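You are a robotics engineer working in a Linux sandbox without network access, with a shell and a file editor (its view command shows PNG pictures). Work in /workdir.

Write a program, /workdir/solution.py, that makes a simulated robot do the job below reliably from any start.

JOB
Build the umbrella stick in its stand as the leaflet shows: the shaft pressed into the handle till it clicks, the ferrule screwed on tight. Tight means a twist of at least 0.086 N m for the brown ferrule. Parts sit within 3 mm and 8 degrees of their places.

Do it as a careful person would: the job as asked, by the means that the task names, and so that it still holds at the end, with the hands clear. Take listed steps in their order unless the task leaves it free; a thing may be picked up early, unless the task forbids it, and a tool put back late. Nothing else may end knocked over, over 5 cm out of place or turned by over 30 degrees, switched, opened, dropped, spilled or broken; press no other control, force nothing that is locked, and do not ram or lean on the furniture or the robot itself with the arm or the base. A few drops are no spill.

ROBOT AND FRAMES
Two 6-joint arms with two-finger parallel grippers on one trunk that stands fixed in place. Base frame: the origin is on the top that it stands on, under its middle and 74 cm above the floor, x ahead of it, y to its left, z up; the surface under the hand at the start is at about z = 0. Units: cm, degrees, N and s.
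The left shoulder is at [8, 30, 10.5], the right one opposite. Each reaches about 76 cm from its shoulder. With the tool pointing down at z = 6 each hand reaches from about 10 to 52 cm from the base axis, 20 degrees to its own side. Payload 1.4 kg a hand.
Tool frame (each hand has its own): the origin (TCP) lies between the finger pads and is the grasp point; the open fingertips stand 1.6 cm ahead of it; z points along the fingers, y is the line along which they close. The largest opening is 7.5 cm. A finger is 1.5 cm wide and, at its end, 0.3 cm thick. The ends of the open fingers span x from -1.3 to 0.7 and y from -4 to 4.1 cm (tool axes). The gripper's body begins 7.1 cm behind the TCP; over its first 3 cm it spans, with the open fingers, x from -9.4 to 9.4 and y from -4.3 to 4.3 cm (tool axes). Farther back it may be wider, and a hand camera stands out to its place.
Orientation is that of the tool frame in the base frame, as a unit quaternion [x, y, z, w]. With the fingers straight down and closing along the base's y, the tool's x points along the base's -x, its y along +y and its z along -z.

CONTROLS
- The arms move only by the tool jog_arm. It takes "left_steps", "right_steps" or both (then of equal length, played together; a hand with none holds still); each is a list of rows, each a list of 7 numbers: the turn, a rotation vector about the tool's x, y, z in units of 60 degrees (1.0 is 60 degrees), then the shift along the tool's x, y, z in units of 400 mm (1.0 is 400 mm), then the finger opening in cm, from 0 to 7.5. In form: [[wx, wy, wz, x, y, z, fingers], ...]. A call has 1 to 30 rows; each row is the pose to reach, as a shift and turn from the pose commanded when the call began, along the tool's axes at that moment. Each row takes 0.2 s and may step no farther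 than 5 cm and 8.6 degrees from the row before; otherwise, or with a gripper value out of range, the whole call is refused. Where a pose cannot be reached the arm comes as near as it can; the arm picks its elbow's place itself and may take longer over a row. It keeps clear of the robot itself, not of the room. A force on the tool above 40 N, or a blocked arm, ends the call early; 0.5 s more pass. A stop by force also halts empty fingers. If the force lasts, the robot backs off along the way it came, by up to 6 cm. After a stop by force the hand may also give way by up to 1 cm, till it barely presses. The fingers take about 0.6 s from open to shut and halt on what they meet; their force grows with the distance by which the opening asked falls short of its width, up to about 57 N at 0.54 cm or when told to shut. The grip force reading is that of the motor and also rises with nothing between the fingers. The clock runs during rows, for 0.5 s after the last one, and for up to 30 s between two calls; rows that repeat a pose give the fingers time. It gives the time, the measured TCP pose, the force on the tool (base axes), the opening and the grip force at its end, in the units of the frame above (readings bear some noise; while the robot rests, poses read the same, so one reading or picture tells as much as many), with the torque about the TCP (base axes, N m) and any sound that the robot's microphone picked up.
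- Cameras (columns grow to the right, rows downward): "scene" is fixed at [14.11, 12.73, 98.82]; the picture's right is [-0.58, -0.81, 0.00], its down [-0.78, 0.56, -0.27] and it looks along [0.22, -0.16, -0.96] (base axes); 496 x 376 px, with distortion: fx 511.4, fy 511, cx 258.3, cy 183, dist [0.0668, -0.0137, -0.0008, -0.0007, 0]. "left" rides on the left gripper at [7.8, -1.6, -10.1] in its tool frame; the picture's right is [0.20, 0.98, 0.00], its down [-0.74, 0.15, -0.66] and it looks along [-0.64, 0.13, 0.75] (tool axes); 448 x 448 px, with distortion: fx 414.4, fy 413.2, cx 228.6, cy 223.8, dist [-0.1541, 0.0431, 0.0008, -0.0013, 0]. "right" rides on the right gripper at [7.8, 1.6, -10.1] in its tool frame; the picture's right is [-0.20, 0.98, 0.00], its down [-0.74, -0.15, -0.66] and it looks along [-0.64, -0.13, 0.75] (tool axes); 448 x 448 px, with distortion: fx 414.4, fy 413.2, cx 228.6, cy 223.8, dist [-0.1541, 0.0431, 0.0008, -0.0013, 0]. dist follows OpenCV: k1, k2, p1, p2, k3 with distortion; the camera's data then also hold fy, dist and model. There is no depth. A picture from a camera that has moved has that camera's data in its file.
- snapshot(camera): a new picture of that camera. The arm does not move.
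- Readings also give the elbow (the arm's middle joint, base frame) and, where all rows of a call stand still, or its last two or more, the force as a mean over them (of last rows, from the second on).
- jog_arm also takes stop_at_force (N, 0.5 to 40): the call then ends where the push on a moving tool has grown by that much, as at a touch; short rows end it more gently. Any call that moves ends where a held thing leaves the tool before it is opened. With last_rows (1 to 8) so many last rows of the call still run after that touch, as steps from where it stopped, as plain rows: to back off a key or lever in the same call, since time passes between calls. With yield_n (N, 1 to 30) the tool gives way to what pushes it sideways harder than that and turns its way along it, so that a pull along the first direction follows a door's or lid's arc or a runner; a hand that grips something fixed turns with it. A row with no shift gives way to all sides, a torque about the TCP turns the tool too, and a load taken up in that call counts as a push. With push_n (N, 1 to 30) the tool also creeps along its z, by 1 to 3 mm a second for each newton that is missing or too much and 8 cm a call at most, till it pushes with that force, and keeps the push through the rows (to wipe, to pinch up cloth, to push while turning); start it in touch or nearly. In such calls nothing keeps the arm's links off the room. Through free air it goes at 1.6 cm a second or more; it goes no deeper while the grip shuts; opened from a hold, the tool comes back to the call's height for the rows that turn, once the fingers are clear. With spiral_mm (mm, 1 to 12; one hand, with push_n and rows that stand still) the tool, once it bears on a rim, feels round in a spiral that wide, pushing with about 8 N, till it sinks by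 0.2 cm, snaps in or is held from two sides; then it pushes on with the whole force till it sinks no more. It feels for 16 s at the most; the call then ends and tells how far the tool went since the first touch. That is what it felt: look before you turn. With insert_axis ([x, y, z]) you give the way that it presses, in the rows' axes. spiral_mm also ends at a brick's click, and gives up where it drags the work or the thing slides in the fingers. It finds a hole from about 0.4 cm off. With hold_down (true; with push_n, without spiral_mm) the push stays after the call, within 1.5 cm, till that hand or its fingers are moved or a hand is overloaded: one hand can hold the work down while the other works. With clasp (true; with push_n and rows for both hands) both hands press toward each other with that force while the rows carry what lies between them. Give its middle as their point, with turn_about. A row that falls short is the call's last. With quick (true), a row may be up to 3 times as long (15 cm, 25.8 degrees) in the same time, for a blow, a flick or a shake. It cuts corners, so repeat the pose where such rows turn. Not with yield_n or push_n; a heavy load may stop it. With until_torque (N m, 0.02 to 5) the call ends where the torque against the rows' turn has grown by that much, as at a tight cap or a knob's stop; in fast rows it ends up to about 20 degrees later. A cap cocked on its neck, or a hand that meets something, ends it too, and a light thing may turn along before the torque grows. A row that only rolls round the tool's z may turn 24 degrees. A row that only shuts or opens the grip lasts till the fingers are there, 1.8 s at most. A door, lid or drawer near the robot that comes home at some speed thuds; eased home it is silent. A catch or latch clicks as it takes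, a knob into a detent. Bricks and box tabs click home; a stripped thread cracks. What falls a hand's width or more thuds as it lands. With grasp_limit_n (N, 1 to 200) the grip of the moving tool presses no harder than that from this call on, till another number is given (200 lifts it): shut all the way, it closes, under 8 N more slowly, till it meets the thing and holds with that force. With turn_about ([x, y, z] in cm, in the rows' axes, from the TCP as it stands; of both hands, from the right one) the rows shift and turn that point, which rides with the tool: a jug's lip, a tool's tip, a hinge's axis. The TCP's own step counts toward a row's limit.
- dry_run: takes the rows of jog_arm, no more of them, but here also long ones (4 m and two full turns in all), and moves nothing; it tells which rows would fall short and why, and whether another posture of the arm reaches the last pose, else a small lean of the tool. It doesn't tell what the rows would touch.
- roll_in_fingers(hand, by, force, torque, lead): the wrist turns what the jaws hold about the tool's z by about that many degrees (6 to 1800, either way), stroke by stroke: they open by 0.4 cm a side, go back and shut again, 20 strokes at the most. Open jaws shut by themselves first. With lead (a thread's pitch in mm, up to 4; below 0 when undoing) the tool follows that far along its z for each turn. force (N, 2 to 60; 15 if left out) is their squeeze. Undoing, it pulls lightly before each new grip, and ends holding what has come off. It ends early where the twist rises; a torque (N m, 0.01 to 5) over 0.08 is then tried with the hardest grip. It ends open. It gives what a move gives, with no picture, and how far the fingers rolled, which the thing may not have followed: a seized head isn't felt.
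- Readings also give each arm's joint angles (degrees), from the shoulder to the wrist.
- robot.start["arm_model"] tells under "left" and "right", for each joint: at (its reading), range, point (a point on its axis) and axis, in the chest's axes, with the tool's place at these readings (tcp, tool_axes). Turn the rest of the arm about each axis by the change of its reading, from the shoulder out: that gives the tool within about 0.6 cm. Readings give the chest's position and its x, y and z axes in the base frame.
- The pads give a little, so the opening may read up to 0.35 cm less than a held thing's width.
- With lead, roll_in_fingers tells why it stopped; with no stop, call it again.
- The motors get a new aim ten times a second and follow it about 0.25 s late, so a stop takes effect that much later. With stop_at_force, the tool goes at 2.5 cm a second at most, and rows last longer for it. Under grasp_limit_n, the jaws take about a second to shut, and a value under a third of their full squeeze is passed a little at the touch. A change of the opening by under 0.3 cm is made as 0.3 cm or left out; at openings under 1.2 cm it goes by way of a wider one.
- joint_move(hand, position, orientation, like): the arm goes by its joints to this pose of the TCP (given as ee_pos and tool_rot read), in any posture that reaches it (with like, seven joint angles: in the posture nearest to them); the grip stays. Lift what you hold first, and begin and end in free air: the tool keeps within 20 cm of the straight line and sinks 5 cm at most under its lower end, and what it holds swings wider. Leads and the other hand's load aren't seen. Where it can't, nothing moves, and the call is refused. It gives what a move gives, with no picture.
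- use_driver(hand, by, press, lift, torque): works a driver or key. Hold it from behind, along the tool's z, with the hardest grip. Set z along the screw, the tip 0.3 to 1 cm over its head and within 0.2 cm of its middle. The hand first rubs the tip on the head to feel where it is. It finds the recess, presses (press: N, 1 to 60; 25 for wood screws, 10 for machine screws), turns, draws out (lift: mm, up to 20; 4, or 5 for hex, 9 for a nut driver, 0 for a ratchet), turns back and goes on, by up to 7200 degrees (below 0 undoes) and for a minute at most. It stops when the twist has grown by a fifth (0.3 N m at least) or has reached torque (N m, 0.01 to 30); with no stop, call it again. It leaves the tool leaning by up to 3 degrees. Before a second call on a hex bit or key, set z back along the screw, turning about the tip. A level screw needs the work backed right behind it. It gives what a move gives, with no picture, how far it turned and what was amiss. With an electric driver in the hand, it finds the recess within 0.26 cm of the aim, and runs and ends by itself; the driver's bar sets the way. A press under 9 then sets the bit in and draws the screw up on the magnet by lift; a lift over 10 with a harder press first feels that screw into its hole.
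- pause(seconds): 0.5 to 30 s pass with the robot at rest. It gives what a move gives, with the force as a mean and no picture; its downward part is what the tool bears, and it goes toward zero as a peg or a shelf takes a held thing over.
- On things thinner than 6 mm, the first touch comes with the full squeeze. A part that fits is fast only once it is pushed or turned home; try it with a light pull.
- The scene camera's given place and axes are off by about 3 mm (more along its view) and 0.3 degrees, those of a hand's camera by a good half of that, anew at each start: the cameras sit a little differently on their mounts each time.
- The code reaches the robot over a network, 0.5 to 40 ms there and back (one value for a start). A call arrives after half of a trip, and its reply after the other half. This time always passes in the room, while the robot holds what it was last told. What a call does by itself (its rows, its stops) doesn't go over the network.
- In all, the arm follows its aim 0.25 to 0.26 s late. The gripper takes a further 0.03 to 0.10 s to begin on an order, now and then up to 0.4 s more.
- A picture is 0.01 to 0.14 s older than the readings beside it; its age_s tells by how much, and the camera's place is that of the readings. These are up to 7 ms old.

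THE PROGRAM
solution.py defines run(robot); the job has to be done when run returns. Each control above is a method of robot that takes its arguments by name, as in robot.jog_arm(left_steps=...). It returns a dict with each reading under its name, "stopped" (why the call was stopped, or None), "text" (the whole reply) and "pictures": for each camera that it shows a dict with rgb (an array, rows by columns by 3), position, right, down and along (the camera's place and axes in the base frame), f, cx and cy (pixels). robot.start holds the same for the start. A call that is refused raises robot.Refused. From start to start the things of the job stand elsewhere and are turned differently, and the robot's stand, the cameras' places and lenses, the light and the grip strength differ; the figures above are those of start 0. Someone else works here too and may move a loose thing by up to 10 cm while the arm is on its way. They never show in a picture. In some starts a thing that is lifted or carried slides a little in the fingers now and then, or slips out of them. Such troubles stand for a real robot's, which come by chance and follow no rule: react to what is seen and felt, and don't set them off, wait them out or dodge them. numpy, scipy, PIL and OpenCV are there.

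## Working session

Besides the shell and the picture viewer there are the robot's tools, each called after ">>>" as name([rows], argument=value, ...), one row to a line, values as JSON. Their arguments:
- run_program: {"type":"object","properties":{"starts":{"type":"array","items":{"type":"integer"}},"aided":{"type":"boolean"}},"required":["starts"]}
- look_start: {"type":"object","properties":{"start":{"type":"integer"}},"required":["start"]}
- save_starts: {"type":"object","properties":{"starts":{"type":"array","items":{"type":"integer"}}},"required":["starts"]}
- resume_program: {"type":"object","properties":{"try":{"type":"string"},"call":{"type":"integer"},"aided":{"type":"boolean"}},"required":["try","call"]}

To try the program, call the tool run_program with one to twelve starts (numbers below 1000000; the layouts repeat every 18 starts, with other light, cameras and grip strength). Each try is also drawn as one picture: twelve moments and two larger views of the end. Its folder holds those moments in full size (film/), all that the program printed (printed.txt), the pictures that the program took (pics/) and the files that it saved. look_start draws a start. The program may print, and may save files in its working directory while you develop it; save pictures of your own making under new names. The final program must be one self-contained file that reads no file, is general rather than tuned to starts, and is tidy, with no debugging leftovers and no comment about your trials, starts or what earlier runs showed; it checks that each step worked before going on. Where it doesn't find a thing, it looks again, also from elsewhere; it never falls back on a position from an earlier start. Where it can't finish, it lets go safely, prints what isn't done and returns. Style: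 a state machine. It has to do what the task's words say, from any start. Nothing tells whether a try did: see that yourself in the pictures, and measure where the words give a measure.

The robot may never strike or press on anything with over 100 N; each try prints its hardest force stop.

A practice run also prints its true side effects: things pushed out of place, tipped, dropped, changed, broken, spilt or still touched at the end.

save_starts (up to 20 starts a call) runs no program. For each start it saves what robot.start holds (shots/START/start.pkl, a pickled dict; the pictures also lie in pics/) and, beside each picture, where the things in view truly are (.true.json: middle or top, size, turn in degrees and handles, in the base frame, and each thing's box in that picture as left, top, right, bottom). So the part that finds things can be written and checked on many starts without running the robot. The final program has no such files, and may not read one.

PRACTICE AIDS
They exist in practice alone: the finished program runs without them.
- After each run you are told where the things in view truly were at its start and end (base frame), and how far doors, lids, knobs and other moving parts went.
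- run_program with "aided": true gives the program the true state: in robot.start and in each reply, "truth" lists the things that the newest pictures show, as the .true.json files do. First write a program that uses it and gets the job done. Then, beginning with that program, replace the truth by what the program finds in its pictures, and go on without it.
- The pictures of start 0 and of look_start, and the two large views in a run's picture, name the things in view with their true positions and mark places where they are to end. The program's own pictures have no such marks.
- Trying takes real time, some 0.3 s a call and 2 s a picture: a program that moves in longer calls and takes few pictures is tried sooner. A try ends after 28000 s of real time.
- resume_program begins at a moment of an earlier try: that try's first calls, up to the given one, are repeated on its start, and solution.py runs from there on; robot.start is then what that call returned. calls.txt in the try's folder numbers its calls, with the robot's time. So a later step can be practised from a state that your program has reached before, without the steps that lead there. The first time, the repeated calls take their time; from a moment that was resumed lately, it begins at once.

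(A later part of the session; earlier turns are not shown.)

```bash
cd /workdir; cat src/d_calib.py src/e_fit.py
```

```text
# --------------------------------------------------------------------------- self-calibration

# Where the tool goes (x, y toward its own side, z) and how it is turned (azimuth inward, lean, bank, roll).
CALIBRATION_POSES = [(30, 20, 27, 35, 40, 0, 0), (40, 16, 26, 10, 45, 22, -10), (42, 4, 27, 5, 48, -15, 15),
                     (33, -3, 26, 10, 38, 10, 0), (36, 7, 15, 20, 20, -18, -12), (40, 12, 13, 40, 35, 15, 12),
                     (27, 3, 15, 5, 15, 0, 0), (26, 10, 22, 0, 30, -20, 0), (38, 0, 17, 35, 45, 0, -15)]


def calibration_tour(rig, arm):
    side, views = arm.chain.side, []
    for x, y, z, azimuth, lean, bank, roll in CALIBRATION_POSES:
        rotation = spin(2, side * azimuth) @ spin(0, side * bank) @ spin(1, 180 - lean) @ spin(2, side * roll)
        for lift in (0, 4, 8, 12):
            goal = arm.chain.motors(pose([x, -side * y, z + lift], rotation @ spin(1, -1.5 * lift)))
            if goal is not None and rig.clearance(arm, goal, TRAVEL_FLOOR) > 2:
                rig.travel(arm, goal)
                views.append(rig.snapshot(arm))
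                break
    return views


def match_views(views):
    """Pairs of rays that show the same spot, for each pair of views."""
    sift, found = cv2.SIFT_create(900, contrastThreshold=0.02, enable_precise_upscale=True), []
    for view in views:
        mask = np.full((view.height, view.width), 255, np.uint8)
        for quad in view.project(carry(view.tools[view.arm.hand], finger_quads(OPEN, 0.5)[:40])):
            cv2.fillConvexPoly(mask, quad.astype(np.int32), 0)
        mask[-view.height // 6:] = 0
        spots, marks = sift.detectAndCompute(cv2.cvtColor(view.rgb, cv2.COLOR_RGB2GRAY), mask)
        found.append((view.rays([spot.pt for spot in spots]), marks) if len(spots) > 20 else None)
    pairs = []
    for i, j in itertools.combinations(range(len(views)), 2):
        if found[i] is None or found[j] is None or norm(views[i].eye - views[j].eye) < 3:
            continue
        best = np.array([(a.queryIdx, a.trainIdx) for a, b in cv2.BFMatcher().knnMatch(found[i][1], found[j][1], k=2)
                         if a.distance < 0.7 * b.distance
                         and norm(found[i][0][a.queryIdx] - found[j][0][a.trainIdx]) > 0.01])
        if len(best) >= 15:
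            a, b = found[i][0][best[:, 0]], found[j][0][best[:, 1]]
            good = cv2.findEssentialMat(a[:, :2] / a[:, 2:], b[:, :2] / b[:, 2:], np.eye(3), cv2.RANSAC, 0.999, 0.0025)[1]
            if good is not None and good.sum() >= 12:
                pairs.append((i, j, a[good[:, 0] > 0], b[good[:, 0] > 0]))
    return pairs


def adjust_arms(arms, views, pairs):
    """Finds the joint offsets and camera mounts with which all matched rays meet. Returns the spots."""
    doubt = np.r_[np.tile(np.repeat([4.0, 0.17], 6), 2), np.tile(0.5 * PLAY + 0.01, len(views))]
    x, mounts = np.zeros(len(doubt)), [arm.mount for arm in arms]
    for step in range(16):
        for k, arm in enumerate(arms):
            own = x[12 * k:]
            arm.chain.offset, arm.mount = own[:6].copy(), moved(mounts[k], own[6:9], turn(own[9:12]))
        effects = np.zeros((len(views), 6, len(x)))
        for i, view in enumerate(views):
            k, jitter, chain = 12 * arms.index(view.arm), slice(24 + 6 * i, 30 + 6 * i), view.arm.chain
            links = chain.links(view.motors) + view.slack + x[jitter]
            tool = chain.frames(links)[0]
            view.pose, view.tools[view.arm.hand] = tool @ view.arm.mount, tool
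            effects[i, :, k:k + 6] = effects[i, :, jitter] = chain.twists(links, view.eye)
            effects[i, :3, k + 6:k + 9] = effects[i, 3:, k + 9:k + 12] = tool[:3, :3]
        normal, slope, spots = np.diag(doubt ** -2.0), x / doubt ** 2, []
        for i, j, a, b in pairs:
            a, b, base = a @ views[i].pose[:3, :3].T, b @ views[j].pose[:3, :3].T, views[j].eye - views[i].eye
            across, turn_a, turn_b = np.cross(a, b), np.cross(a, np.cross(b, base)), np.cross(b, np.cross(base, a))
            scale = views[i].focal[0] / np.sqrt((turn_a ** 2 + turn_b ** 2).sum(1))
            miss = across @ base * scale
            weight = 1 / (1 + (miss / max(0.5, 40 * 0.6 ** step)) ** 2)
            rows = np.c_[-across, rad(turn_a), across, rad(turn_b)] * scale[:, None]
            effect = np.vstack([effects[i], effects[j]])
            normal += effect.T @ (rows.T @ (rows * weight[:, None])) @ effect
            slope += effect.T @ (rows.T @ (miss * weight))
            depth = (np.cross(base, b) * across).sum(1) / (across ** 2).sum(1)
            spots.append((views[i].eye + a * depth[:, None])[(abs(miss) < 0.5) & (norm(across, axis=1) > 0.15)])
        x -= np.linalg.solve(normal, slope)
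    return np.vstack(spots)


def level_arms(arms, views, fixtures):
    """Tilts and lifts both arms' footing so that their cameras see the stand and the boards lie on the table."""
    seen, shift = [], np.zeros(3)
    for fixture in fixtures:
        expected, fixture.place = fixture.place[:3, 3], moved(fixture.place, shift)
        locate(views, fixture, (3.5, 3.5, 1.5) if not seen else (2, 2, 1.5))
        good = locate(views, fixture, (0.6, 0.6, 0.6))[1]
        shift = shift if seen else fixture.place[:3, 3] - expected
        if len(good) >= 2:
            fit(good, {fixture: [0.5, 0.5, 0.5, 1.5, 1.5, 3]}, spreads=(5, 4, 3, 2, 1.4, 1))
            seen.append(carry(fixture.place, oblong(*fixture.shape.points[:, :2].max(0), 0)))
    if not seen:
        raise Trouble("the hand cameras saw neither the stand nor a board")
    middle = np.vstack(seen).mean(0)
    normal = np.linalg.svd(np.vstack(seen) - middle)[2][2]
    change = moved(np.eye(4), -UP * middle[2], swing(normal * np.sign(normal[2]), UP), middle)
    for arm in arms:
        arm.chain.base, arm.chain.footing = carry(change, arm.chain.base), change[:3, :3] @ arm.chain.footing
    for view in views:
        view.pose, view.tools = change @ view.pose, {hand: change @ tool for hand, tool in view.tools.items()}
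    for fixture in fixtures:
        place = change @ fixture.place
        fixture.place = pose(place[:3, 3] * [1, 1, 0], spin(2, heading(place[:3, 0])))
    return change


def find_leaflet(spots, random):
    """The frame of the leaflet's face (z toward the robot, x level) and half its width, or None."""
    spots = spots[(spots[:, 2] > 3) & (spots[:, 0] > 42) & (spots[:, 0] < 80)]
    if len(spots) < 100:
        return None
    trios = spots[random.integers(len(spots), size=(150, 3))]
    normals = unit(np.cross(trios[:, 1] - trios[:, 0], trios[:, 2] - trios[:, 0]))
    near = (abs(spots @ normals.T - np.sum(trios[:, 0] * normals, 1)) < 0.4) & (norm(normals, axis=1) > 0.5)
    face = spots[near[:, near.sum(0).argmax()]]
    normal = np.linalg.svd(face - face.mean(0), full_matrices=False)[2][2]
    normal *= -np.sign(normal[0])
    level = unit(np.cross(UP, normal))
    low, high = np.percentile((face - face.mean(0)) @ level, [0.3, 99.7])
    return pose(face.mean(0) + level * (low + high) / 2, np.c_[level, np.cross(normal, level), normal]), (high - low) / 2 + 5


# ------------------------------------------------------------------- fitting shapes to pictures

class Thing:
    """Something with a known shape; its place is in the base frame, or in the tool frame of its holder."""

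    def __init__(self, name, place, holder=None, shape=None):
        self.name, self.shape = name, shape or SHAPES[name]
        self.place, self.holder = place, holder

    def at(self, place):
        return Thing(self.name, place, self.holder, self.shape)

    def frame(self, view):
        return view.tools[self.holder.hand] if self.holder else np.eye(4)

    def seen_at(self, view):
        return self.frame(view) @ self.place


@functools.lru_cache(6)
def gradients(view):
    """A picture's slopes to the right and downward, and how large they are from grain alone."""
    smooth = cv2.GaussianBlur((view.rgb / np.float32(128)) ** 1.4, (0, 0), 0.7)
    gain = 2.5 / (cv2.GaussianBlur(smooth.mean(2), (0, 0), 6)[..., None] + 0.04) ** 0.6
    dx, dy = cv2.Scharr(smooth, -1, 1, 0) * gain, cv2.Scharr(smooth, -1, 0, 1) * gain
    return dx, dy, max(float(np.percentile(norm(dx[::2, ::2], axis=2), 45)), 0.6)


def ribbing(view, thing):
    """How much each pixel of a hand picture looks like the turns of a coil about a thing's axis, from 0 to 1."""
    foot, top = view.project(carry(thing.seen_at(view), [0 * UP, UP]))
    size, length = (view.width, view.height), int(np.clip(0.4 * norm(top - foot), 4, 20)) // 2 * 2 + 1
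    level = cv2.getRotationMatrix2D(tuple(foot), heading(top - foot), 1.0)
    grey = np.log(cv2.GaussianBlur(view.rgb.astype(np.float32).mean(2), (0, 0), 0.7) + 30)
    slope = cv2.Sobel(cv2.warpAffine(grey, level, size, borderMode=cv2.BORDER_REPLICATE), -1, 1, 0) / 8
    rises, falls = (cv2.dilate(np.maximum(way * slope, 0), np.ones((1, length))) for way in (1, -1))
    ribs = cv2.erode(np.minimum(rises, falls), np.ones((1, length - 2))) ** 2
    ribs /= ribs + max(0.012 ** 2, 9 * np.percentile(slope ** 2, 60))
    return cv2.warpAffine(ribs, level, size, flags=cv2.WARP_INVERSE_MAP | cv2.INTER_LINEAR)


def in_sight(view, points, screens=()):
    """Which points lie in the picture and behind no hand and no other thing."""
    quads = [carry(view.tools[hand], finger_quads(round(opening, 1), 0.1 if view.arm and view.arm.hand == hand else 0.18))
             for hand, opening in view.openings.items()]
    quads += [carry(thing.seen_at(view), thing.shape.quads) for thing in screens]
    return view.inside(view.project(points)) & ~blocked(view.eye, points, np.concatenate(quads))


def contour(view, thing, screens=(), spacing=2.5):
    """The edges that a thing should show: points, pixels, outward normals, and which are rims."""
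    place = thing.seen_at(view)
    eye = carry(inverse(place), view.eye)
    points, tangents, outward, rim = thing.shape.outline(eye, spacing * norm(eye - thing.shape.middle) / view.focal[0])
    points, tangents, outward = carry(place, points), tangents @ place[:3, :3].T, outward @ place[:3, :3].T
    pixels = view.project(points)
    normals = unit(view.project(points + 0.01 * tangents) - pixels)[:, ::-1] * [1, -1]
    normals *= np.where(np.sum(normals * (view.project(points + 0.01 * outward) - pixels), 1) < 0, -1, 1)[:, None]
    seen = in_sight(view, points, screens)
    return points[seen], pixels[seen], normals[seen], rim[seen]


def edge_peaks(view, thing, pixels, normals, reach):
    """Offsets and strengths (n, k) of the edges that the picture has along each normal of a thing."""
    offsets = np.arange(-reach, reach + 0.1, 0.5)
    along = normals[:, None, None, ::-1] * [1, -1] * np.array([-1.3, 0, 1.3])[:, None]
    spots = pixels[:, None, None] + normals[:, None, None] * offsets[:, None, None] + along
    *slopes, grain = gradients(view)
    if thing.name == "spring" and thing.holder:
        ribs = cv2.GaussianBlur(ribbing(view, thing), (0, 0), 1.0)
        slopes, grain = [cv2.Scharr(ribs, -1, *way)[..., None] for way in ((1, 0), (0, 1))], 1.0
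    dx, dy = (sample(slope, spots).mean(2) for slope in slopes)
    across = norm(dx * normals[:, None, :1] + dy * normals[:, None, 1:], axis=2)
    lengthwise = norm(dy * normals[:, None, :1] - dx * normals[:, None, 1:], axis=2)
    before, here, after = across[:, :-2], across[:, 1:-1], across[:, 2:]
    finer = 0.25 * (after - before) / np.maximum(2 * here - before - after, 1e-6)
    clean = np.maximum(here - 0.8 * lengthwise[:, 1:-1] - grain, 0)
    return offsets[1:-1] + np.clip(finer, -0.3, 0.3), (here > before) * (here >= after) * clean / (clean + 4 * grain)


def fit(views, doubts, screens=(), spreads=(3.0, 2.0, 1.4, 1.0, 0.8), keep=True):
    """Moves things and cameras until the things' edges lie on those in the pictures.

    `doubts` gives, for each thing and view, how far it may shift along and turn about each axis.
    Returns for each thing and view the share of its edges that were found, and their number.
    """
    things = [item for item in doubts if isinstance(item, Thing)]
    items = things + list(views)
    doubt = np.concatenate([np.broadcast_to(doubts.get(item, 1e-4), 6) for item in items])
    total, support = np.zeros(len(doubt)), {}
    before = [(view.pose, dict(view.tools)) for view in views]
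    for spread in spreads:
        rows, offsets, strengths = [], [], []
        for (j, view), (i, thing) in itertools.product(enumerate(views, len(things)), enumerate(things)):
            others = [other for other in (*things, *screens) if other is not thing]
            points, pixels, normals, rim = contour(view, thing, others)
            support[thing, view] = 0.0, len(points)
            if len(points) < 6:
                continue
            offset, strength = edge_peaks(view, thing, pixels, normals, 2 * spread + 1.5)
            pull = np.stack([np.sum((view.project(points + 0.01 * e) - pixels) * normals, 1) / 0.01 for e in np.eye(3)], 1)
            row, axes = np.zeros((len(points), len(doubt))), thing.frame(view)[:3, :3]
            arms = points - carry(thing.seen_at(view), thing.shape.middle)
            row[:, 6 * i:6 * i + 6] = np.c_[pull @ axes, rad(np.cross(arms, pull)) @ axes]
            if thing.holder is None or thing.holder is not view.arm:
                row[:, 6 * j:6 * j + 6] = -np.c_[pull, rad(np.cross(points - view.eye, pull))]
            rows.append(row), offsets.append(offset), strengths.append(strength)
            support[thing, view] = np.mean(np.max(strength * (abs(offset) < 1.3), 1)[rim]) if rim.any() else 0.0, len(points)
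        if not rows:
            break
        rows, offsets, strengths = map(np.concatenate, (rows, offsets, strengths))
        step = np.zeros(len(doubt))
        for _ in range(5):
            weights = strengths ** 2 * np.exp(-0.5 * ((offsets - (rows @ step)[:, None]) / spread) ** 2)
            sums = weights.sum(1) + 1e-9
            weighted = rows * (sums / (sums + 0.15))[:, None]
            step = np.linalg.solve(weighted.T @ rows + np.diag(doubt ** -2.0),
                                   weighted.T @ ((weights * offsets).sum(1) / sums) - total / doubt ** 2)
        total += step
        for item, change in zip(items, step.reshape(-1, 6)):
            if isinstance(item, Thing):
                item.place = moved(item.place, change[:3], turn(change[3:]), carry(item.place, item.shape.middle))
            else:
                item.correct(change)
    if not keep:
        for view, old in zip(views, before):
            view.pose, view.tools = old
    return support
```

```bash
cd /workdir; cat src/f_find.py
```

```text
# -------------------------------------------------------------------------------- finding things

# A shade is (log red/green, log green/blue, log brightness); a colour is a list of ranges of shades.
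TABLE = np.array([0.29, 0.33, 4.62])
GREY = [((-0.08, -0.06, 4.3), (0.15, 0.19, 6.0))]
BLACK = [((-0.1, -0.1, 2.0), (0.18, 0.19, 4.5)), ((0.1, 0.05, 2.0), (0.35, 0.34, 3.7))]
PINE = [((0.1, 0.36, 4.5), (0.25, 0.62, 6.0))]
COLOURS = {"stand": [((-0.08, -0.06, 4.5), (0.12, 0.14, 6.0))], "board": PINE, "holder": PINE,
           "handle": [((-0.8, -0.8, 3.0), (-0.15, -0.18, 5.4))], "shaft": [((-0.1, -0.1, 2.0), (0.4, 0.6, 6.0))],
           "cup": [((0.12, 0.75, 3.3), (0.42, 2.5, 5.4))], "spring": GREY, "runner": BLACK, "sleeve": GREY, "notch": BLACK,
           "washer": [((-0.8, 0.15, 3.2), (-0.12, 0.7, 5.2))], "rosette": [((0.7, -0.1, 3.3), (1.6, 0.4, 5.3))],
           "table": [((0.22, 0.2, 3.6), (0.42, 0.44, 4.85))], "cap": GREY, "ferrule": [((0.45, 0.38, 3.0), (0.75, 0.85, 4.7))]}
SURE = 0.6
VIEW_DOUBT = np.repeat([0.06, 0.1], 3)
WORK_AREA = np.array([[4.0, -38.0], [60.0, 42.0]])


@functools.lru_cache(6)
def shades(view):
    logs = np.log(cv2.GaussianBlur(view.rgb.astype(np.float32), (0, 0), 1.0 if view.arm else 0.4) + 8)
    return np.dstack([logs[..., 0] - logs[..., 1], logs[..., 1] - logs[..., 2], logs.mean(2)])


def table_tint(views):
    """A camera's colour cast, from the wood of the table."""
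    grid = np.mgrid[8:48, -22:25, 0:1].reshape(3, -1).T
    wood = np.vstack([sample(shades(view), view.project(grid[in_sight(view, grid)])) for view in views])
    wood = wood[wood[:, 0] > np.percentile(wood[:, 0], 40)]
    return np.clip(np.median(wood, 0) - TABLE, [-0.12, -0.12, -0.3], [0.12, 0.12, 0.3])


@functools.lru_cache(8)
def layers(view, name):
    """A picture's shades, and as a fourth layer how well each pixel has a thing's colour, from 0 to 1."""
    image = shades(view) - view.tint.astype(np.float32)
    beyond = [np.sum((np.maximum(np.maximum(low - image, image - high), 0) / np.float32([0.06, 0.07, 0.25])) ** 2, 2)
              for low, high in np.float32(COLOURS[name])]
    return np.dstack([image, 1 / (1 + np.min(beyond, 0)) ** 2])


def looks(view, thing):
    """The layers by which a thing is known; a spring in the fingers goes by its ribs."""
    if thing.name == "spring" and thing.holder:
        return ribbing(view, thing)[..., None] * np.float32([0.25, 0, 0, 1])
    return layers(view, thing.name)


def all_round(edges, normals):
    """The mean of some edges' strengths (..., n), lessened where one side of the outline has none."""
    sides = np.maximum(normals @ circle(1, 0, 6)[:, :2].T - 0.3, 0)
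    return np.sqrt(edges.mean(-1) * np.exp(np.log((edges @ sides + 0.4) / (sides.sum(0) + 1)).mean(-1)))


def colour_chart(view, thing, reach, screens):
    """How well a thing's outline and colour fit a picture at shifts of up to `reach` pixels, and the chart's step."""
    place, step = thing.seen_at(view), np.clip(reach / 14, 0.6, 2.2)
    eye = carry(inverse(place), view.eye)
    size = thing.shape.radius * view.focal[0] / norm(eye - thing.shape.middle)
    points, pixels, normals, rim = contour(view, thing, screens, np.clip(size / 7, 1.0, 8.0))
    skin = carry(place, thing.shape.skin(eye, 30))
    skin = view.project(skin[in_sight(view, skin, screens)])
    if rim.sum() < 8 or len(skin) < 4:
        return None
    gap = 2.2 if view.arm else 1.3
    beside = carry(inverse(place) @ view.pose, 300 * view.rays(pixels + gap * normals))
    outer = np.flatnonzero(rim & ~blocked(eye, beside, thing.shape.quads))
    outer = outer[::len(outer) // 120 + 1]
    if len(outer) < 8:
        return None
    image, line = looks(view, thing), np.arange(-int(reach / step) - 1, int(reach / step) + 2) * step
    shifts = np.stack(np.meshgrid(line, line), -1)[:, :, None]
    inner, out = (sample(image, shifts + (pixels + way * gap * normals)[outer]) for way in (-1, 1))
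    contrast = np.sum(((inner - out)[..., :3] / np.float32((0.1, 0.12, 0.3))) ** 2, -1)
    edges = contrast / (contrast + 1) * (0.25 + 0.75 * inner[..., 3])
    if thing.name != "shaft":
        edges *= 1 - 0.4 * out[..., 3]
    filling = np.sqrt(sample(image, shifts + skin)[..., 3].mean(-1))
    return all_round(edges, normals[outer]) * filling * (1 - np.exp(-len(outer) / 8)), step


@functools.lru_cache(4)
def edge_layers(view):
    """How clearly an edge runs through each pixel, for each of twelve directions across it."""
    dx, dy, grain = gradients(view)
    xx, xy, yy = (np.einsum("ijk,ijk->ij", a, b) for a, b in ((dx, dx), (dx, dy), (dy, dy)))
    ways = np.float32(circle(1, 0, 24)[:12, :2])
    across, found = [np.sqrt(abs(c * c * xx + 2 * c * s * xy + s * s * yy)) for c, s in ways], []
    for k, way in enumerate(np.round(1.2 * ways).astype(int)):
        clean = np.maximum(across[k] - 0.8 * across[k - 6] - np.float32(grain), 0)
        clean *= across[k] >= np.maximum(np.roll(across[k], way, (1, 0)), np.roll(across[k], -way, (1, 0)))
        found.append(cv2.GaussianBlur(cv2.dilate(clean / (clean + np.float32(4 * grain)), None), (0, 0), 0.7))
    return np.array(found)


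def edge_chart(view, thing, reach, screens):
    """How well a thing's edges lie on a picture's at shifts of up to `reach` pixels, and the chart's step."""
    _, pixels, normals, _ = contour(view, thing, screens, 4.0)
    if len(pixels) < 10:
        return None
    edges, size = edge_layers(view), (2 * int(reach) + 3,) * 2
    ways = np.round(deg(np.arctan2(normals[:, 1], normals[:, 0])) / 15).astype(int) % 12
    patches = [cv2.getRectSubPix(edges[way], size, tuple(pixel)) for way, pixel in zip(ways, pixels)]
    chart = all_round(np.dstack(patches), normals).astype(np.float32)
    if thing.holder not in (None, view.arm):
        chart = 0.3 * chart + 0.7 * cv2.dilate(chart, None, iterations=4)
    return chart, 1.0


def locate(views, thing, reach, screens=(), charting=colour_chart):
    """Shifts a thing, by up to `reach` along each axis, to where the pictures show it best.

    Returns its score there, from 0 to 1, and the views that had it in sight.
    """
    pitch, most = (0.04, 22) if charting is edge_chart else (0.06, 14 if min(reach) else 24)
    counts = [0 if r == 0 else int(np.clip(r / pitch, 3, most)) for r in reach]
    grid = np.stack(np.meshgrid(*[np.linspace(-1, 1, 2 * n + 1) for n in counts]), -1).reshape(-1, 3)
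    scores, used = np.zeros(len(grid)), []
    for view in views:
        middle = carry(thing.seen_at(view), thing.shape.middle)
        if (middle - view.eye) @ view.pose[:3, 2] < 5:
            continue
        shifts = view.project(middle + grid * reach @ thing.frame(view)[:3, :3].T) - view.project(middle)
        chart, step = charting(view, thing, abs(shifts).max(), screens) or (None, None)
        if chart is not None:
            scores += sample(chart.astype(np.float32), shifts / step + len(chart) // 2)
            used.append(view)
    if not used:
        return 0.0, used
    best = np.argmax(scores * (1 - 0.06 * np.sum((grid * np.sign(reach)) ** 2, 1)))
    thing.place = moved(thing.place, grid[best] * reach)
    return scores[best] / len(used), used


def track(views, held, target, reach):
    """Finds a held part and its target in the pictures of the holding hand and of a watching one.

    The part may have slid or turned in the fingers. Returns how well the edges of both were found.
    """
    locate(views, target, (reach, reach, 0.3), [held], edge_chart)
    charting, options = colour_chart if held.name == "spring" else edge_chart, []
    for weight, tilt, span in [(1, 0, 0.3), (0.92, 0, 1.0)] + [(0.84, tilt, 1.0) for tilt in (-8, 8, -16, 16, -25, 25)]:
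        if tilt and (held.name == "spring" or max(option[0] for option in options) > SURE):
            break
        option = held.at(moved(held.place, rotation=spin(1, tilt), about=np.zeros(3)))
        score = locate(views, option, (span, 0.12, span), [target], charting)[0]
        if span > 0.3:
            score = locate(views, option, (0.3, 0.12, 0.3), [target], charting)[0]
        options.append((weight * score, tilt, option.place))
    _, tilt, held.place = max(options, key=lambda option: option[0])
    turning = 3.0 if tilt else 0.3 if held.name == "spring" else 1.0
    support = fit(views, {held: [0.12, 0.05, 0.12, 0.5, turning, 1.0], target: [0.15, 0.15, 0.1, 0.4, 0.4, 1.0],
                          views[1]: 2 * VIEW_DOUBT}, spreads=(2.0, 1.4, 1.0, 0.8))
    support["options"] = np.array([o[0] for o in options])  #DBG
    return support


def is_tall(name):
    return SHAPES[name].height > 1.5 * SHAPES[name].radius


def tilt_of(thing):
    return angle_between(thing.place[:3, 2], UP)


def middle_of(thing):
    return carry(thing.place, thing.shape.middle)


def postures(name, upright=False):
    """Turns in which a thing may be met, each with how likely it is."""
    yaws = {"stand": range(0, 180, 10), "board": range(0, 180, 8),
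            "handle": range(0, 90, 22)}.get(name, [0])
    turns = [(spin(2, yaw), 1.0) for yaw in yaws]
    if not upright:
        tall = is_tall(name)
        turns += [(spin(2, yaw) @ spin(1, 90 if tall else 45), 0.9) for yaw in range(0, 360, 20 if tall else 45)]
    return turns


def resting(name, view, pixel, rotation, support):
    """A thing with its middle at a pixel and its lowest point on whatever supports it there."""
    shape, level = SHAPES[name], 0.6
    rise = -((shape.points - shape.middle) @ rotation[2]).min()
    for _ in range(2):
        level = support(name, view.on_level([pixel], level + rise)[0])
    return Thing(name, pose(view.on_level([pixel], level + rise)[0] - rotation @ shape.middle, rotation))


def shadowed(view, points, balls):
    """Which points a camera cannot see for some balls."""
    centres, radii = balls
    sights, lengths = unit(points - view.eye), norm(points - view.eye, axis=-1)
    along = sights @ (centres - view.eye).T
    return np.any((norm(centres - view.eye, axis=1) ** 2 - along ** 2 < radii ** 2) & (along < lengths[..., None]), -1)


def blobs(view, name, allowed, count):
    """Pixels in the middle of patches that have a thing's colour and size, the clearest first."""
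    shape, ((x0, y0), (x1, y1)) = SHAPES[name], WORK_AREA
    grid = np.mgrid[x0:x1:0.2, y0:y1:0.2, 0:1].transpose(1, 2, 3, 0)[:, :, 0] + UP * (0.5 + shape.height / 2)
    pixels = view.project(grid)
    chart, size = sample(layers(view, name), pixels)[..., 3] * view.inside(pixels), 3 * shape.radius
    core = cv2.GaussianBlur(chart, (0, 0), size)
    around = [np.roll(core, step, (0, 1)) for step in np.round(circle(3.2 * size, 0, 8)[:, :2]).astype(int)]
    strength = core - (np.sort(around, 0)[-2] if size < 8 else 0)
    peaks = np.argwhere((strength == cv2.dilate(strength, np.ones((int(size) * 4 + 1,) * 2))) & (strength > 0.01))
    peaks = peaks[allowed(grid[tuple(peaks.T)]) & view.inside(pixels[tuple(peaks.T)])] if len(peaks) else peaks
    return [pixels[i, j] for i, j in sorted(peaks, key=lambda peak: -strength[tuple(peak)])[:count]]


def spill(view, thing):
    """The share of a brightly coloured thing's surroundings that has its colour as well."""
    if thing.name not in ("handle", "cup", "washer", "rosette"):
        return 0.0
    pixels, ways = view.project(carry(thing.place, thing.shape.points)), circle(1, 0, 24)[:, :2]
    centre, gap = pixels.mean(0), 0.5 * view.focal[0] / norm(middle_of(thing) - view.eye) + 1
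    return sample(layers(view, thing.name), centre + ways * (((pixels - centre) @ ways.T).max(0) + gap)[:, None])[:, 3].mean()


def hunt(view, name, allowed, support, upright=False, count=8):
    """The places in a picture that look most like a thing, best first, with their scores."""
    found, reach = [], 0.5 + 0.25 * SHAPES[name].radius
    for pixel in blobs(view, name, allowed, count):
        options = [(resting(name, view, pixel, rotation, support), weight) for rotation, weight in postures(name, upright)]
        options = [(weight * locate([view], thing, (reach, reach, 0))[0], thing) for thing, weight in options]
        score, thing = max(options, key=lambda option: option[0])
        found.append((score * (1 - spill(view, thing)) ** 2, thing))
    return sorted(found, key=lambda option: -option[0])


def roughness(view, thing):
    """How much fine pattern a picture shows on the wall of a tube."""
    place, shape = thing.seen_at(view), thing.shape
    eye = carry(inverse(place), view.eye)
    wall = np.vstack([circle(shape.radius, z) for z in np.linspace(0.2, 0.7, 8) * shape.height])
    wall = wall[unit(wall[:, :2]) @ unit(eye[:2]) > 0.6]
    grey = np.log(view.rgb.astype(np.float32).mean(2) + 30)
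    detail = cv2.GaussianBlur(grey, (0, 0), 0.7) - cv2.GaussianBlur(grey, (0, 0), 1.6)
    return np.median(abs(sample(detail, view.project(carry(place, wall)))))


def examine(views, name, point, support, screens=()):
    """The pose in which a part that rests near a point best explains some pictures, and its score."""
    shape, options, results = SHAPES[name], [], []
    for rotation, weight in postures(name):
        if weight < 1 and max(option[0] for option in options) > SURE + 0.1:
            break
        rise = -((shape.points - shape.middle) @ rotation[2]).min()
        thing = Thing(name, pose([*point[:2], support(name, point) + rise + 0.1] - rotation @ shape.middle, rotation))
        options.append((weight * locate(views, thing, (1.4, 1.4, 0.35), screens)[0], weight, thing))
    cameras = {view: VIEW_DOUBT for view in views}
    for _, weight, thing in sorted(options, key=lambda option: -option[0])[:4]:
        tilt = 1e-3 if weight == 1 and is_tall(name) else 12
        found = fit(views, {thing: [0.3, 0.3, 0.15, tilt, tilt, 12], **cameras}, screens, keep=False)
        if tilt > 1 and tilt_of(thing) < (20 if is_tall(name) else 6):
            thing.place = moved(thing.place, rotation=swing(thing.place[:3, 2], UP), about=middle_of(thing))
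        scores = [locate([view], thing.at(thing.place), (0.08, 0.08, 0.08), screens) for view in views]
        score = np.mean([score for score, used in scores if used] or 0)
        results.append((np.sqrt(weight) * score * (0.3 + np.mean([share for share, _ in found.values()])), score, thing))
    _, score, thing = max(results, key=lambda result: result[0])
    if name in ("spring", "sleeve"):
        ribbed = np.clip(np.mean([roughness(view, thing) for view in views]) / 0.012 - 0.9, 0, 1)
        score *= 0.4 + 0.6 * (ribbed if name == "spring" else 1 - ribbed)
    return score * (1 - np.mean([spill(view, thing) for view in views])) ** 3, thing
```

```bash
cd /workdir; cat src/g_bench.py
```

```text
# ------------------------------------------------------------------------ what lies on the table

PEGS = np.array([(x, y, 0.9) for x in (-6.5, 0, 6.5) for y in (-3, 3)])
BOARDS = ("board 1", "board 2")
DISCS = ("washer", "rosette", "cap")
SEARCH_ORDER = ("handle", "rosette", "washer", "cup", "ferrule", "cap", "runner", "notch", "sleeve", "spring")
PARKING = [(22, 44, 26, -42, 30), (34, -8, 27, 40, 45)]     # x, y toward its own side, z, azimuth inward, lean


def footprint(thing):
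    """The upright obstacles that cover a thing."""
    place, points = thing.place, carry(thing.place, thing.shape.points)
    top = points[:, 2].max()
    if thing.name == "stand":
        return [prism(place, (4.2, 5.0), top=0.9), prism(place, (2.34, 2.34), top=top)]
    if thing.name == "board":
        return [prism(place, (10, 6.25), top=top)] + [prism(pose(p), radius=0.4, top=2.2) for p in carry(place, PEGS)]
    centre, size, yaw = cv2.minAreaRect(points[:, :2].astype(np.float32))
    radius = min(size) / 2 * (1.0 if place[2, 2] > 0.7 and thing.name != "handle" else 0.4)
    return [prism(pose([*centre, 0], spin(2, yaw)), np.array(size) / 2 - radius, radius, top)]


class Bench:
    """The things on the table, and the looking that keeps this knowledge fresh."""

    def __init__(self, rig):
        self.rig = rig
        self.things, self.views, self.scenes, self.tried = {}, [], [], []
        self.clutter = np.zeros((0, 3))

    def note(self, key, thing):
        self.things[key] = thing
        self.rig.obstacles[key] = footprint(thing)

    def forget(self, key):
        self.things.pop(key, None), self.rig.obstacles.pop(key, None)

    @property
    def boards(self):
        return [thing for thing in self.things.values() if thing.name == "board"]

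    def support(self, name, point):
        """The height at which a thing rests at a point of the table."""
        for fixture in self.things.values():
            local = carry(inverse(fixture.place), point)[:2]
            if fixture.name == "stand" and np.all(abs(local) < (4.2, 5.0)):
                return 0.8
            if fixture.name == "board" and np.all(abs(local) < (10, 6.25)):
                return 1.9 if name in DISCS and norm(PEGS[:, :2] - local, axis=1).min() < 1.3 else 0.9
        return 0.0

    def lies_flat(self, thing):
        """Whether a disc lies on something that leaves no room under its rim."""
        if thing.name not in DISCS or tilt_of(thing) > 20 or self.is_mounted(thing):
            return False
        return self.support(thing.name, thing.place[:3, 3]) < 1.5

    def is_mounted(self, thing):
        return bool(norm((thing.place - self.things["stand"].place)[:2, 3]) < 1.5 and tilt_of(thing) < 20)

    def screens(self, name, point):
        """The known things that may hide part of something at a point."""
        return [thing for key, thing in self.things.items()
                if key != name and thing.name != "board" and norm((thing.place[:3, 3] - point)[:2]) < 9]

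    def open_table(self, points, margin=0.0):
        """Which points lie in front of the leaflet and beside the robot."""
        free = prism_distance(points * [1, 1, 0], self.rig.obstacles["robot"]).min(1) > margin
        if self.rig.wall is not None:
            local = carry(inverse(self.rig.wall[0]), points * [1, 1, 0])
            free &= (local[:, 2] > margin) | (abs(local[:, 0]) > self.rig.wall[1] - 2)
        return free

    # -- looking

    def park(self, arm, place=PARKING[0]):
        x, y, z, azimuth, lean = place
        side = arm.chain.side
        self.rig.travel(arm, arm.chain.motors(pose([x, -side * y, z], leaning(side * azimuth, lean))))

    def hidden(self, view, points):
        return np.any([shadowed(view, points, balls) for balls in view.balls], 0)

    def scene(self):
        view = self.rig.snapshot()
        view.balls = [self.covering(arm) for arm in self.rig.arms]
        return view

    def covering(self, arm):
        centres, radii = arm.balls(arm.q)
        return np.vstack([centres[0], arm.chain.base + np.outer([-8, -3, 3], UP)]), np.r_[radii + 0.5, 4.5, 5, 6]

    def overview(self):
        """Scene pictures that together show the whole table; what was seen before no longer counts."""
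        for arm in self.rig.arms:
            self.park(arm)
        self.views, self.scenes, self.tried = [], [self.scene()], []
        grid = np.mgrid[10:50:2, -26:35:2, 0:1].reshape(3, -1).T
        for arm, balls in zip(self.rig.arms, self.scenes[0].balls):
            if shadowed(self.scenes[0], grid, balls).mean() > 0.05:
                self.park(arm, PARKING[1])
                self.scenes.append(self.scene())
                self.park(arm)

    def vantage(self, arm, point, bearing, lean, distance, partner=None, screens=(), margin=2.0):
        """Motor angles that give a camera a free sight of a point, near a wished bearing, lean and distance."""
        options = np.mgrid[-90:91:15, 0:61:12, 0:10:3, -18:10:9].reshape(4, -1).T
        costs = np.sum(((options - (0, lean, 0, -9)) / (25, 20, 4, 14)) ** 2, 1)
        quads = [carry(thing.place, thing.shape.quads) for thing in screens]
        for (swerve, tilt, extra, dip), cost in zip(options[np.argsort(costs)], np.sort(costs)[:700]):
            camera = pose(rotation=leaning(bearing + swerve, tilt)) @ arm.mount
            eye = point - (distance + extra) * camera[:3, :3] @ spin(0, -dip)[:, 2]
            goal = arm.chain.motors(pose(eye - camera[:3, 3], leaning(bearing + swerve, tilt)), 3.0)
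            if (goal is not None and self.rig.clearance(arm, goal, 4.0, partner=partner) > margin
                    and not (quads and blocked(eye, point[None], np.concatenate(quads))[0])):
                return cost, goal
        return np.inf, None

    def sightings(self, point, count=3):
        """The stored hand pictures that show a point best, from different sides."""
        ring = point + circle(1.5, 0, 6)
        views = [view for view in self.views if norm(view.eye - point) < 38 and view.eye[2] > 0.4 * norm(view.eye - point)
                 and in_sight(view, ring).all()]
        chosen = []
        for view in sorted(views, key=lambda view: norm(view.eye - point)):
            if all(angle_between(view.eye - point, other.eye - point) > 18 for other in chosen):
                chosen.append(view)
        return chosen[:count]

    def look(self, point, distance=22.0, lean=5):
        """Takes one more hand picture of a point, from a new side."""
        taken = [heading(point - view.eye) for view in self.sightings(point, 9)]
        taken += [bearing for spot, bearing in self.tried if norm(spot - point) < 3]
        options = []
        for arm in self.rig.arms:
            radial = heading(point - arm.chain.base)
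            for bearing in radial + np.array([0, -50, 50]):
                if all(abs(wrap(bearing - other)) > 30 for other in taken):
                    cost, goal = self.vantage(arm, point, bearing, lean, distance, self.parked(self.rig.other(arm)))
                    options.append((cost + 2 * self.is_parked(arm) + abs(bearing - radial) / 50, goal, arm, bearing))
        _, goal, arm, bearing = min(options, key=lambda option: option[0], default=[None] * 4)
        if goal is not None:
            self.tried.append((point, bearing))
            self.park(self.rig.other(arm))
            self.rig.travel(arm, goal)
            self.views.append(self.rig.snapshot(arm))
        return goal is not None

    def parked(self, arm):
        x, y, z, azimuth, lean = PARKING[0]
        return arm.chain.motors(pose([x, -arm.chain.side * y, z], leaning(arm.chain.side * azimuth, lean)))

    def is_parked(self, arm):
        return abs(arm.q - self.parked(arm)).max() < 4

    # -- finding

    def find_fixture(self, name):
        """Finds the stand or a peg board in the scene pictures, away from those that are known."""
        known = [thing.place[:2, 3] for thing in self.things.values() if thing.name in ("stand", "board")]

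        def allowed(points):
            return np.all([points[:, 0] < 50, abs(points[:, 1]) < 32, *(norm(points[:, :2] - p, axis=1) > 9 for p in known)], 0)

        options = [(score, thing, view) for view in self.scenes for score, thing in hunt(view, name, allowed, lambda *_: 0.0, True, 3)]
        score, thing, view = max(options, key=lambda option: option[0], default=(0, None, None))
        self.rig.log("fixture", name, round(score, 2), thing and thing.place[:3, 3])  #DBG
        if score < 0.15:
            raise Trouble(f"the {name} is not to be seen")
        fit([view], {thing: [1, 1, 1e-3, 1e-3, 1e-3, 5]})
        return thing

    def find_fixtures(self):
        self.rig.tints["scene"] = table_tint(self.scenes)
        for view in self.scenes:
            view.tint = self.rig.tints["scene"]
        self.things.clear()
        for key in ("stand", *BOARDS):
            self.note(key, self.find_fixture(key.split()[0]))

    def follow_boards(self):
        """Notes where a board that was moved lies now, and moves along what it carries."""
        for key in BOARDS:
            before = self.things[key]
            if max(locate([view], before.at(before.place), (0.5, 0.5, 0))[0] for view in self.scenes) > 0.25:
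                continue
            del self.things[key]
            try:
                now = self.find_fixture("board").place
            finally:
                self.things[key] = before
            turned = spin(2, wrap(heading(now[:3, 0]) - heading(before.place[:3, 0]), 180))
            change = moved(before.place, now[:3, 3] - before.place[:3, 3], turned) @ inverse(before.place)
            for name, thing in list(self.things.items()):
                if np.all(abs(carry(inverse(before.place), thing.place[:3, 3])[:2]) < (10, 6.25)):
                    self.note(name, thing.at(change @ thing.place))

    def calibrate(self):
        """Learns where the hands and cameras truly are. The shaft may stand anywhere on a board meanwhile."""
        rig, fixtures = self.rig, list(self.things.values())
        rig.obstacles["shaft"] = [prism(board.place, (6.5, 3), 1.0, 18.6) for board in self.boards]
        for arm in rig.arms:
            self.park(rig.other(arm))
            self.views += calibration_tour(rig, arm)
            for fixture in fixtures:
                point = middle_of(fixture)
                goal = self.vantage(arm, point, heading(point - arm.chain.base), 5, 25)[1]
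                if goal is not None:
                    rig.travel(arm, goal)
                    self.views.append(rig.snapshot(arm))
        spots = adjust_arms(rig.arms, self.views, match_views(self.views))
        for arm in rig.arms:
            own = [view for view in self.views if view.arm is arm]
            rig.tints[arm.hand] = table_tint(own) * [1, 1, 0]
            for view in own:
                view.tint = rig.tints[arm.hand]
        change = level_arms(rig.arms, self.views, fixtures)
        rig.log("calibrated", len(self.views), len(spots), [arm.chain.offset for arm in rig.arms], turn_of(change[:3, :3]), [f.place[:2, 3] for f in fixtures])  #DBG
        rig.wall = find_leaflet(carry(change, spots), rig.random)
        for key, fixture in list(self.things.items()):
            self.note(key, fixture)
        view, given = self.scenes[0], self.scenes[0].pose
        fit([view], {view: [0.5, 0.5, 0.5, 0.4, 0.4, 1.5], **{Thing(f.name, f.place): 1e-3 for f in fixtures}},
            spreads=(6, 4, 3, 2, 1.4, 1))
        rig.scene_error = view.pose @ inverse(given) @ rig.scene_error
        for other in self.scenes:
            other.pose = view.pose

    def find_holder(self):
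        """Finds the peg in which the shaft stands; returns whether there is one."""
        options = []
        for point in np.vstack([carry(board.place, PEGS) for board in self.boards]):
            holder, shaft = Thing("holder", pose(point)), Thing("shaft", pose(point))
            views = [view for view in self.views + self.scenes if norm(view.eye - point) < 48 or not view.arm]
            options.append((locate(views, holder, (0.3, 0.3, 0.1))[0] * locate(views, shaft, (0.3, 0.3, 0), [holder])[0], point))
        self.rig.log("holder", np.sqrt(sorted(o[0] for o in options)[::-1][:4]))  #DBG
        for _, point in sorted(options, key=lambda option: -option[0])[:4]:
            holder, shaft = Thing("holder", pose(point)), Thing("shaft", pose(point))
            while len(self.sightings(point + 3 * UP)) < 2 and self.look(point + 3 * UP, 24):
                pass
            views = self.sightings(point + 3 * UP)
            score = locate(views, holder, (0.4, 0.4, 0.2))[0] * locate(views, shaft, (0.4, 0.4, 0), [holder])[0]
            self.rig.log("holder", point, len(views), np.sqrt(score).round(2), holder.place[:3, 3] - point, shaft.place[:3, 3] - point)  #DBG
            if score > 0.2 ** 2:
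                self.note("holder", Thing("holder", pose(point)))
                self.note("shaft", shaft)
                return True
        return False

    def hints(self, name, pictures):
        """Places where pictures hint at a part, the likeliest first."""
        claimed = [p for key, thing in self.things.items() if key != name and thing.name != "board"
                   for p in footprint(thing)[-1:]]
        found = []
        for view in pictures:
            def allowed(points):
                free = self.open_table(points) & (prism_distance(points * [1, 1, 0], claimed).min(1) > 0.2)
                return free & (in_sight(view, points) if view.arm else ~self.hidden(view, points))

            found += hunt(view, name, allowed, self.support, count=3 if view.arm else 7)
        distinct = []
        for score, thing in sorted(found, key=lambda option: -option[0]):
            if score > 0.12 and all(norm(middle_of(thing) - point) > 2 for _, point in distinct):
                distinct.append((score, middle_of(thing)))
        return distinct

    def verify(self, name, point, eager):
        """How well a part at a point explains the hand pictures; if eager, takes those that are missing."""
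        for _ in range(3):
            if len(self.sightings(point)) >= 2 or not eager or not self.look(point):
                break
        views = self.sightings(point)
        if not views:
            return 0.0, None
        score, thing = examine(views, name, point, self.support, self.screens(name, point))
        self.rig.log("  verify", name, point, len(views), round(score, 2), middle_of(thing), thing.place[:3, 2])  #DBG
        if name == "handle" and score > 0.35 and tilt_of(thing) > 20:
            self.find_hole(thing)
        return score, thing

    def find_hole(self, handle):
        """Looks at an end of the handle, and turns its frame over if the hole is at the other end than was thought."""
        over = handle.place @ pose(2 * handle.shape.middle, spin(0, 180))
        ends = [place @ pose(2 * handle.shape.middle) for place in (handle.place, over)]
        for _ in range(5):
            options = [(angle_between(view.eye - end[:3, 3], end[:3, 2]), k, view) for k, end in enumerate(ends)
                       for view in self.views if norm(view.eye - end[:3, 3]) < 40 and in_sight(view, carry(end, circle(1, 0, 8))).all()]
            angle, k, view = min(options, key=lambda option: option[0], default=(90, 0, None))
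            if angle < 68:
                seen = handle.at(handle.place)
                locate([view], seen, (0.6, 0.6, 0.6))
                face = moved(ends[k], seen.place[:3, 3] - handle.place[:3, 3])
                light = [sample(shades(view), view.project(carry(face, circle(radius, 0))))[:, 2] for radius in (0.1, 0.3, 0.5, 0.9)]
                self.rig.log("hole", k, angle, np.median(light[3]) - np.min(light[:3]))  #DBG
                if (np.median(light[3]) - np.min(light[:3]) > 0.3) == (k == 1):
                    handle.place = over
                return
            self.look(middle_of(handle), 24, 30)

    def find(self, name, pictures):
        """Looks for a part wherever some pictures hint at it, and notes it if it is there."""
        hints, best, where = self.hints(name, pictures)[:7], 0.0, None
        self.rig.log("hints", name, [(round(float(s), 2), p[:2].round(0)) for s, p in hints])  #DBG
        for likelihood, point in hints:
            if likelihood < 0.9 * best * hints[0][0]:
                break
            score, thing = self.verify(name, point, best < SURE + 0.1)
            if score > best:
                best, where = score, thing
        if where is not None and len(self.sightings(middle_of(where))) < 2:
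            best, where = self.verify(name, middle_of(where), True)
        if best > 0.35:
            self.note(name, where)
        return best > 0.35

    def sweep(self, name):
        """Looks for a part with the hands' cameras, patch by patch of the table."""
        for y, xs in zip((0, 16, 30, -16, -30), itertools.cycle([(16, 32, 48), (48, 32, 16)])):
            for x in xs:
                if self.look(np.array([x, y, 1.0]), 30) and self.find(name, self.views[-1:]):
                    return True
        return False

    def find_clutter(self):
        """Notes whatever else the scene pictures show on the table as low obstacles."""
        (x0, y0), (x1, y1) = WORK_AREA
        grid = np.mgrid[x0:x1:1.5, y0:y1:1.5, 1:2].reshape(3, -1).T
        known = [p for thing in self.things.values() for p in footprint(thing)]
        grid = grid[self.open_table(grid, 1.0) & (prism_distance(grid * [1, 1, 0], known).min(1) > 1.5)]
        taken = np.zeros(len(grid), bool)
        for view in self.scenes:
            pixels, mask = view.project(grid), np.ones((view.height, view.width), np.uint8)
            for thing in self.things.values():
                cv2.fillConvexPoly(mask, cv2.convexHull(view.project(carry(thing.place, thing.shape.points)).astype(np.int32)), 0)
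            wood = sample(cv2.blur(layers(view, "table")[..., 3], (3, 3)), pixels)
            taken |= (wood < 0.35) & (sample(cv2.erode(mask, np.ones((7, 7))), pixels) > 0) & view.inside(pixels) & ~self.hidden(view, grid)
        self.clutter = grid[taken & (prism_distance(grid * [1, 1, 0], self.rig.obstacles["robot"]).min(1) > 3)]

    def mind_clutter(self, point):
        near = self.clutter[norm(self.clutter - point, axis=1) < 16]
        self.rig.obstacles["clutter"] = [prism(pose(cell), radius=1.3, top=2.8) for cell in near]
```

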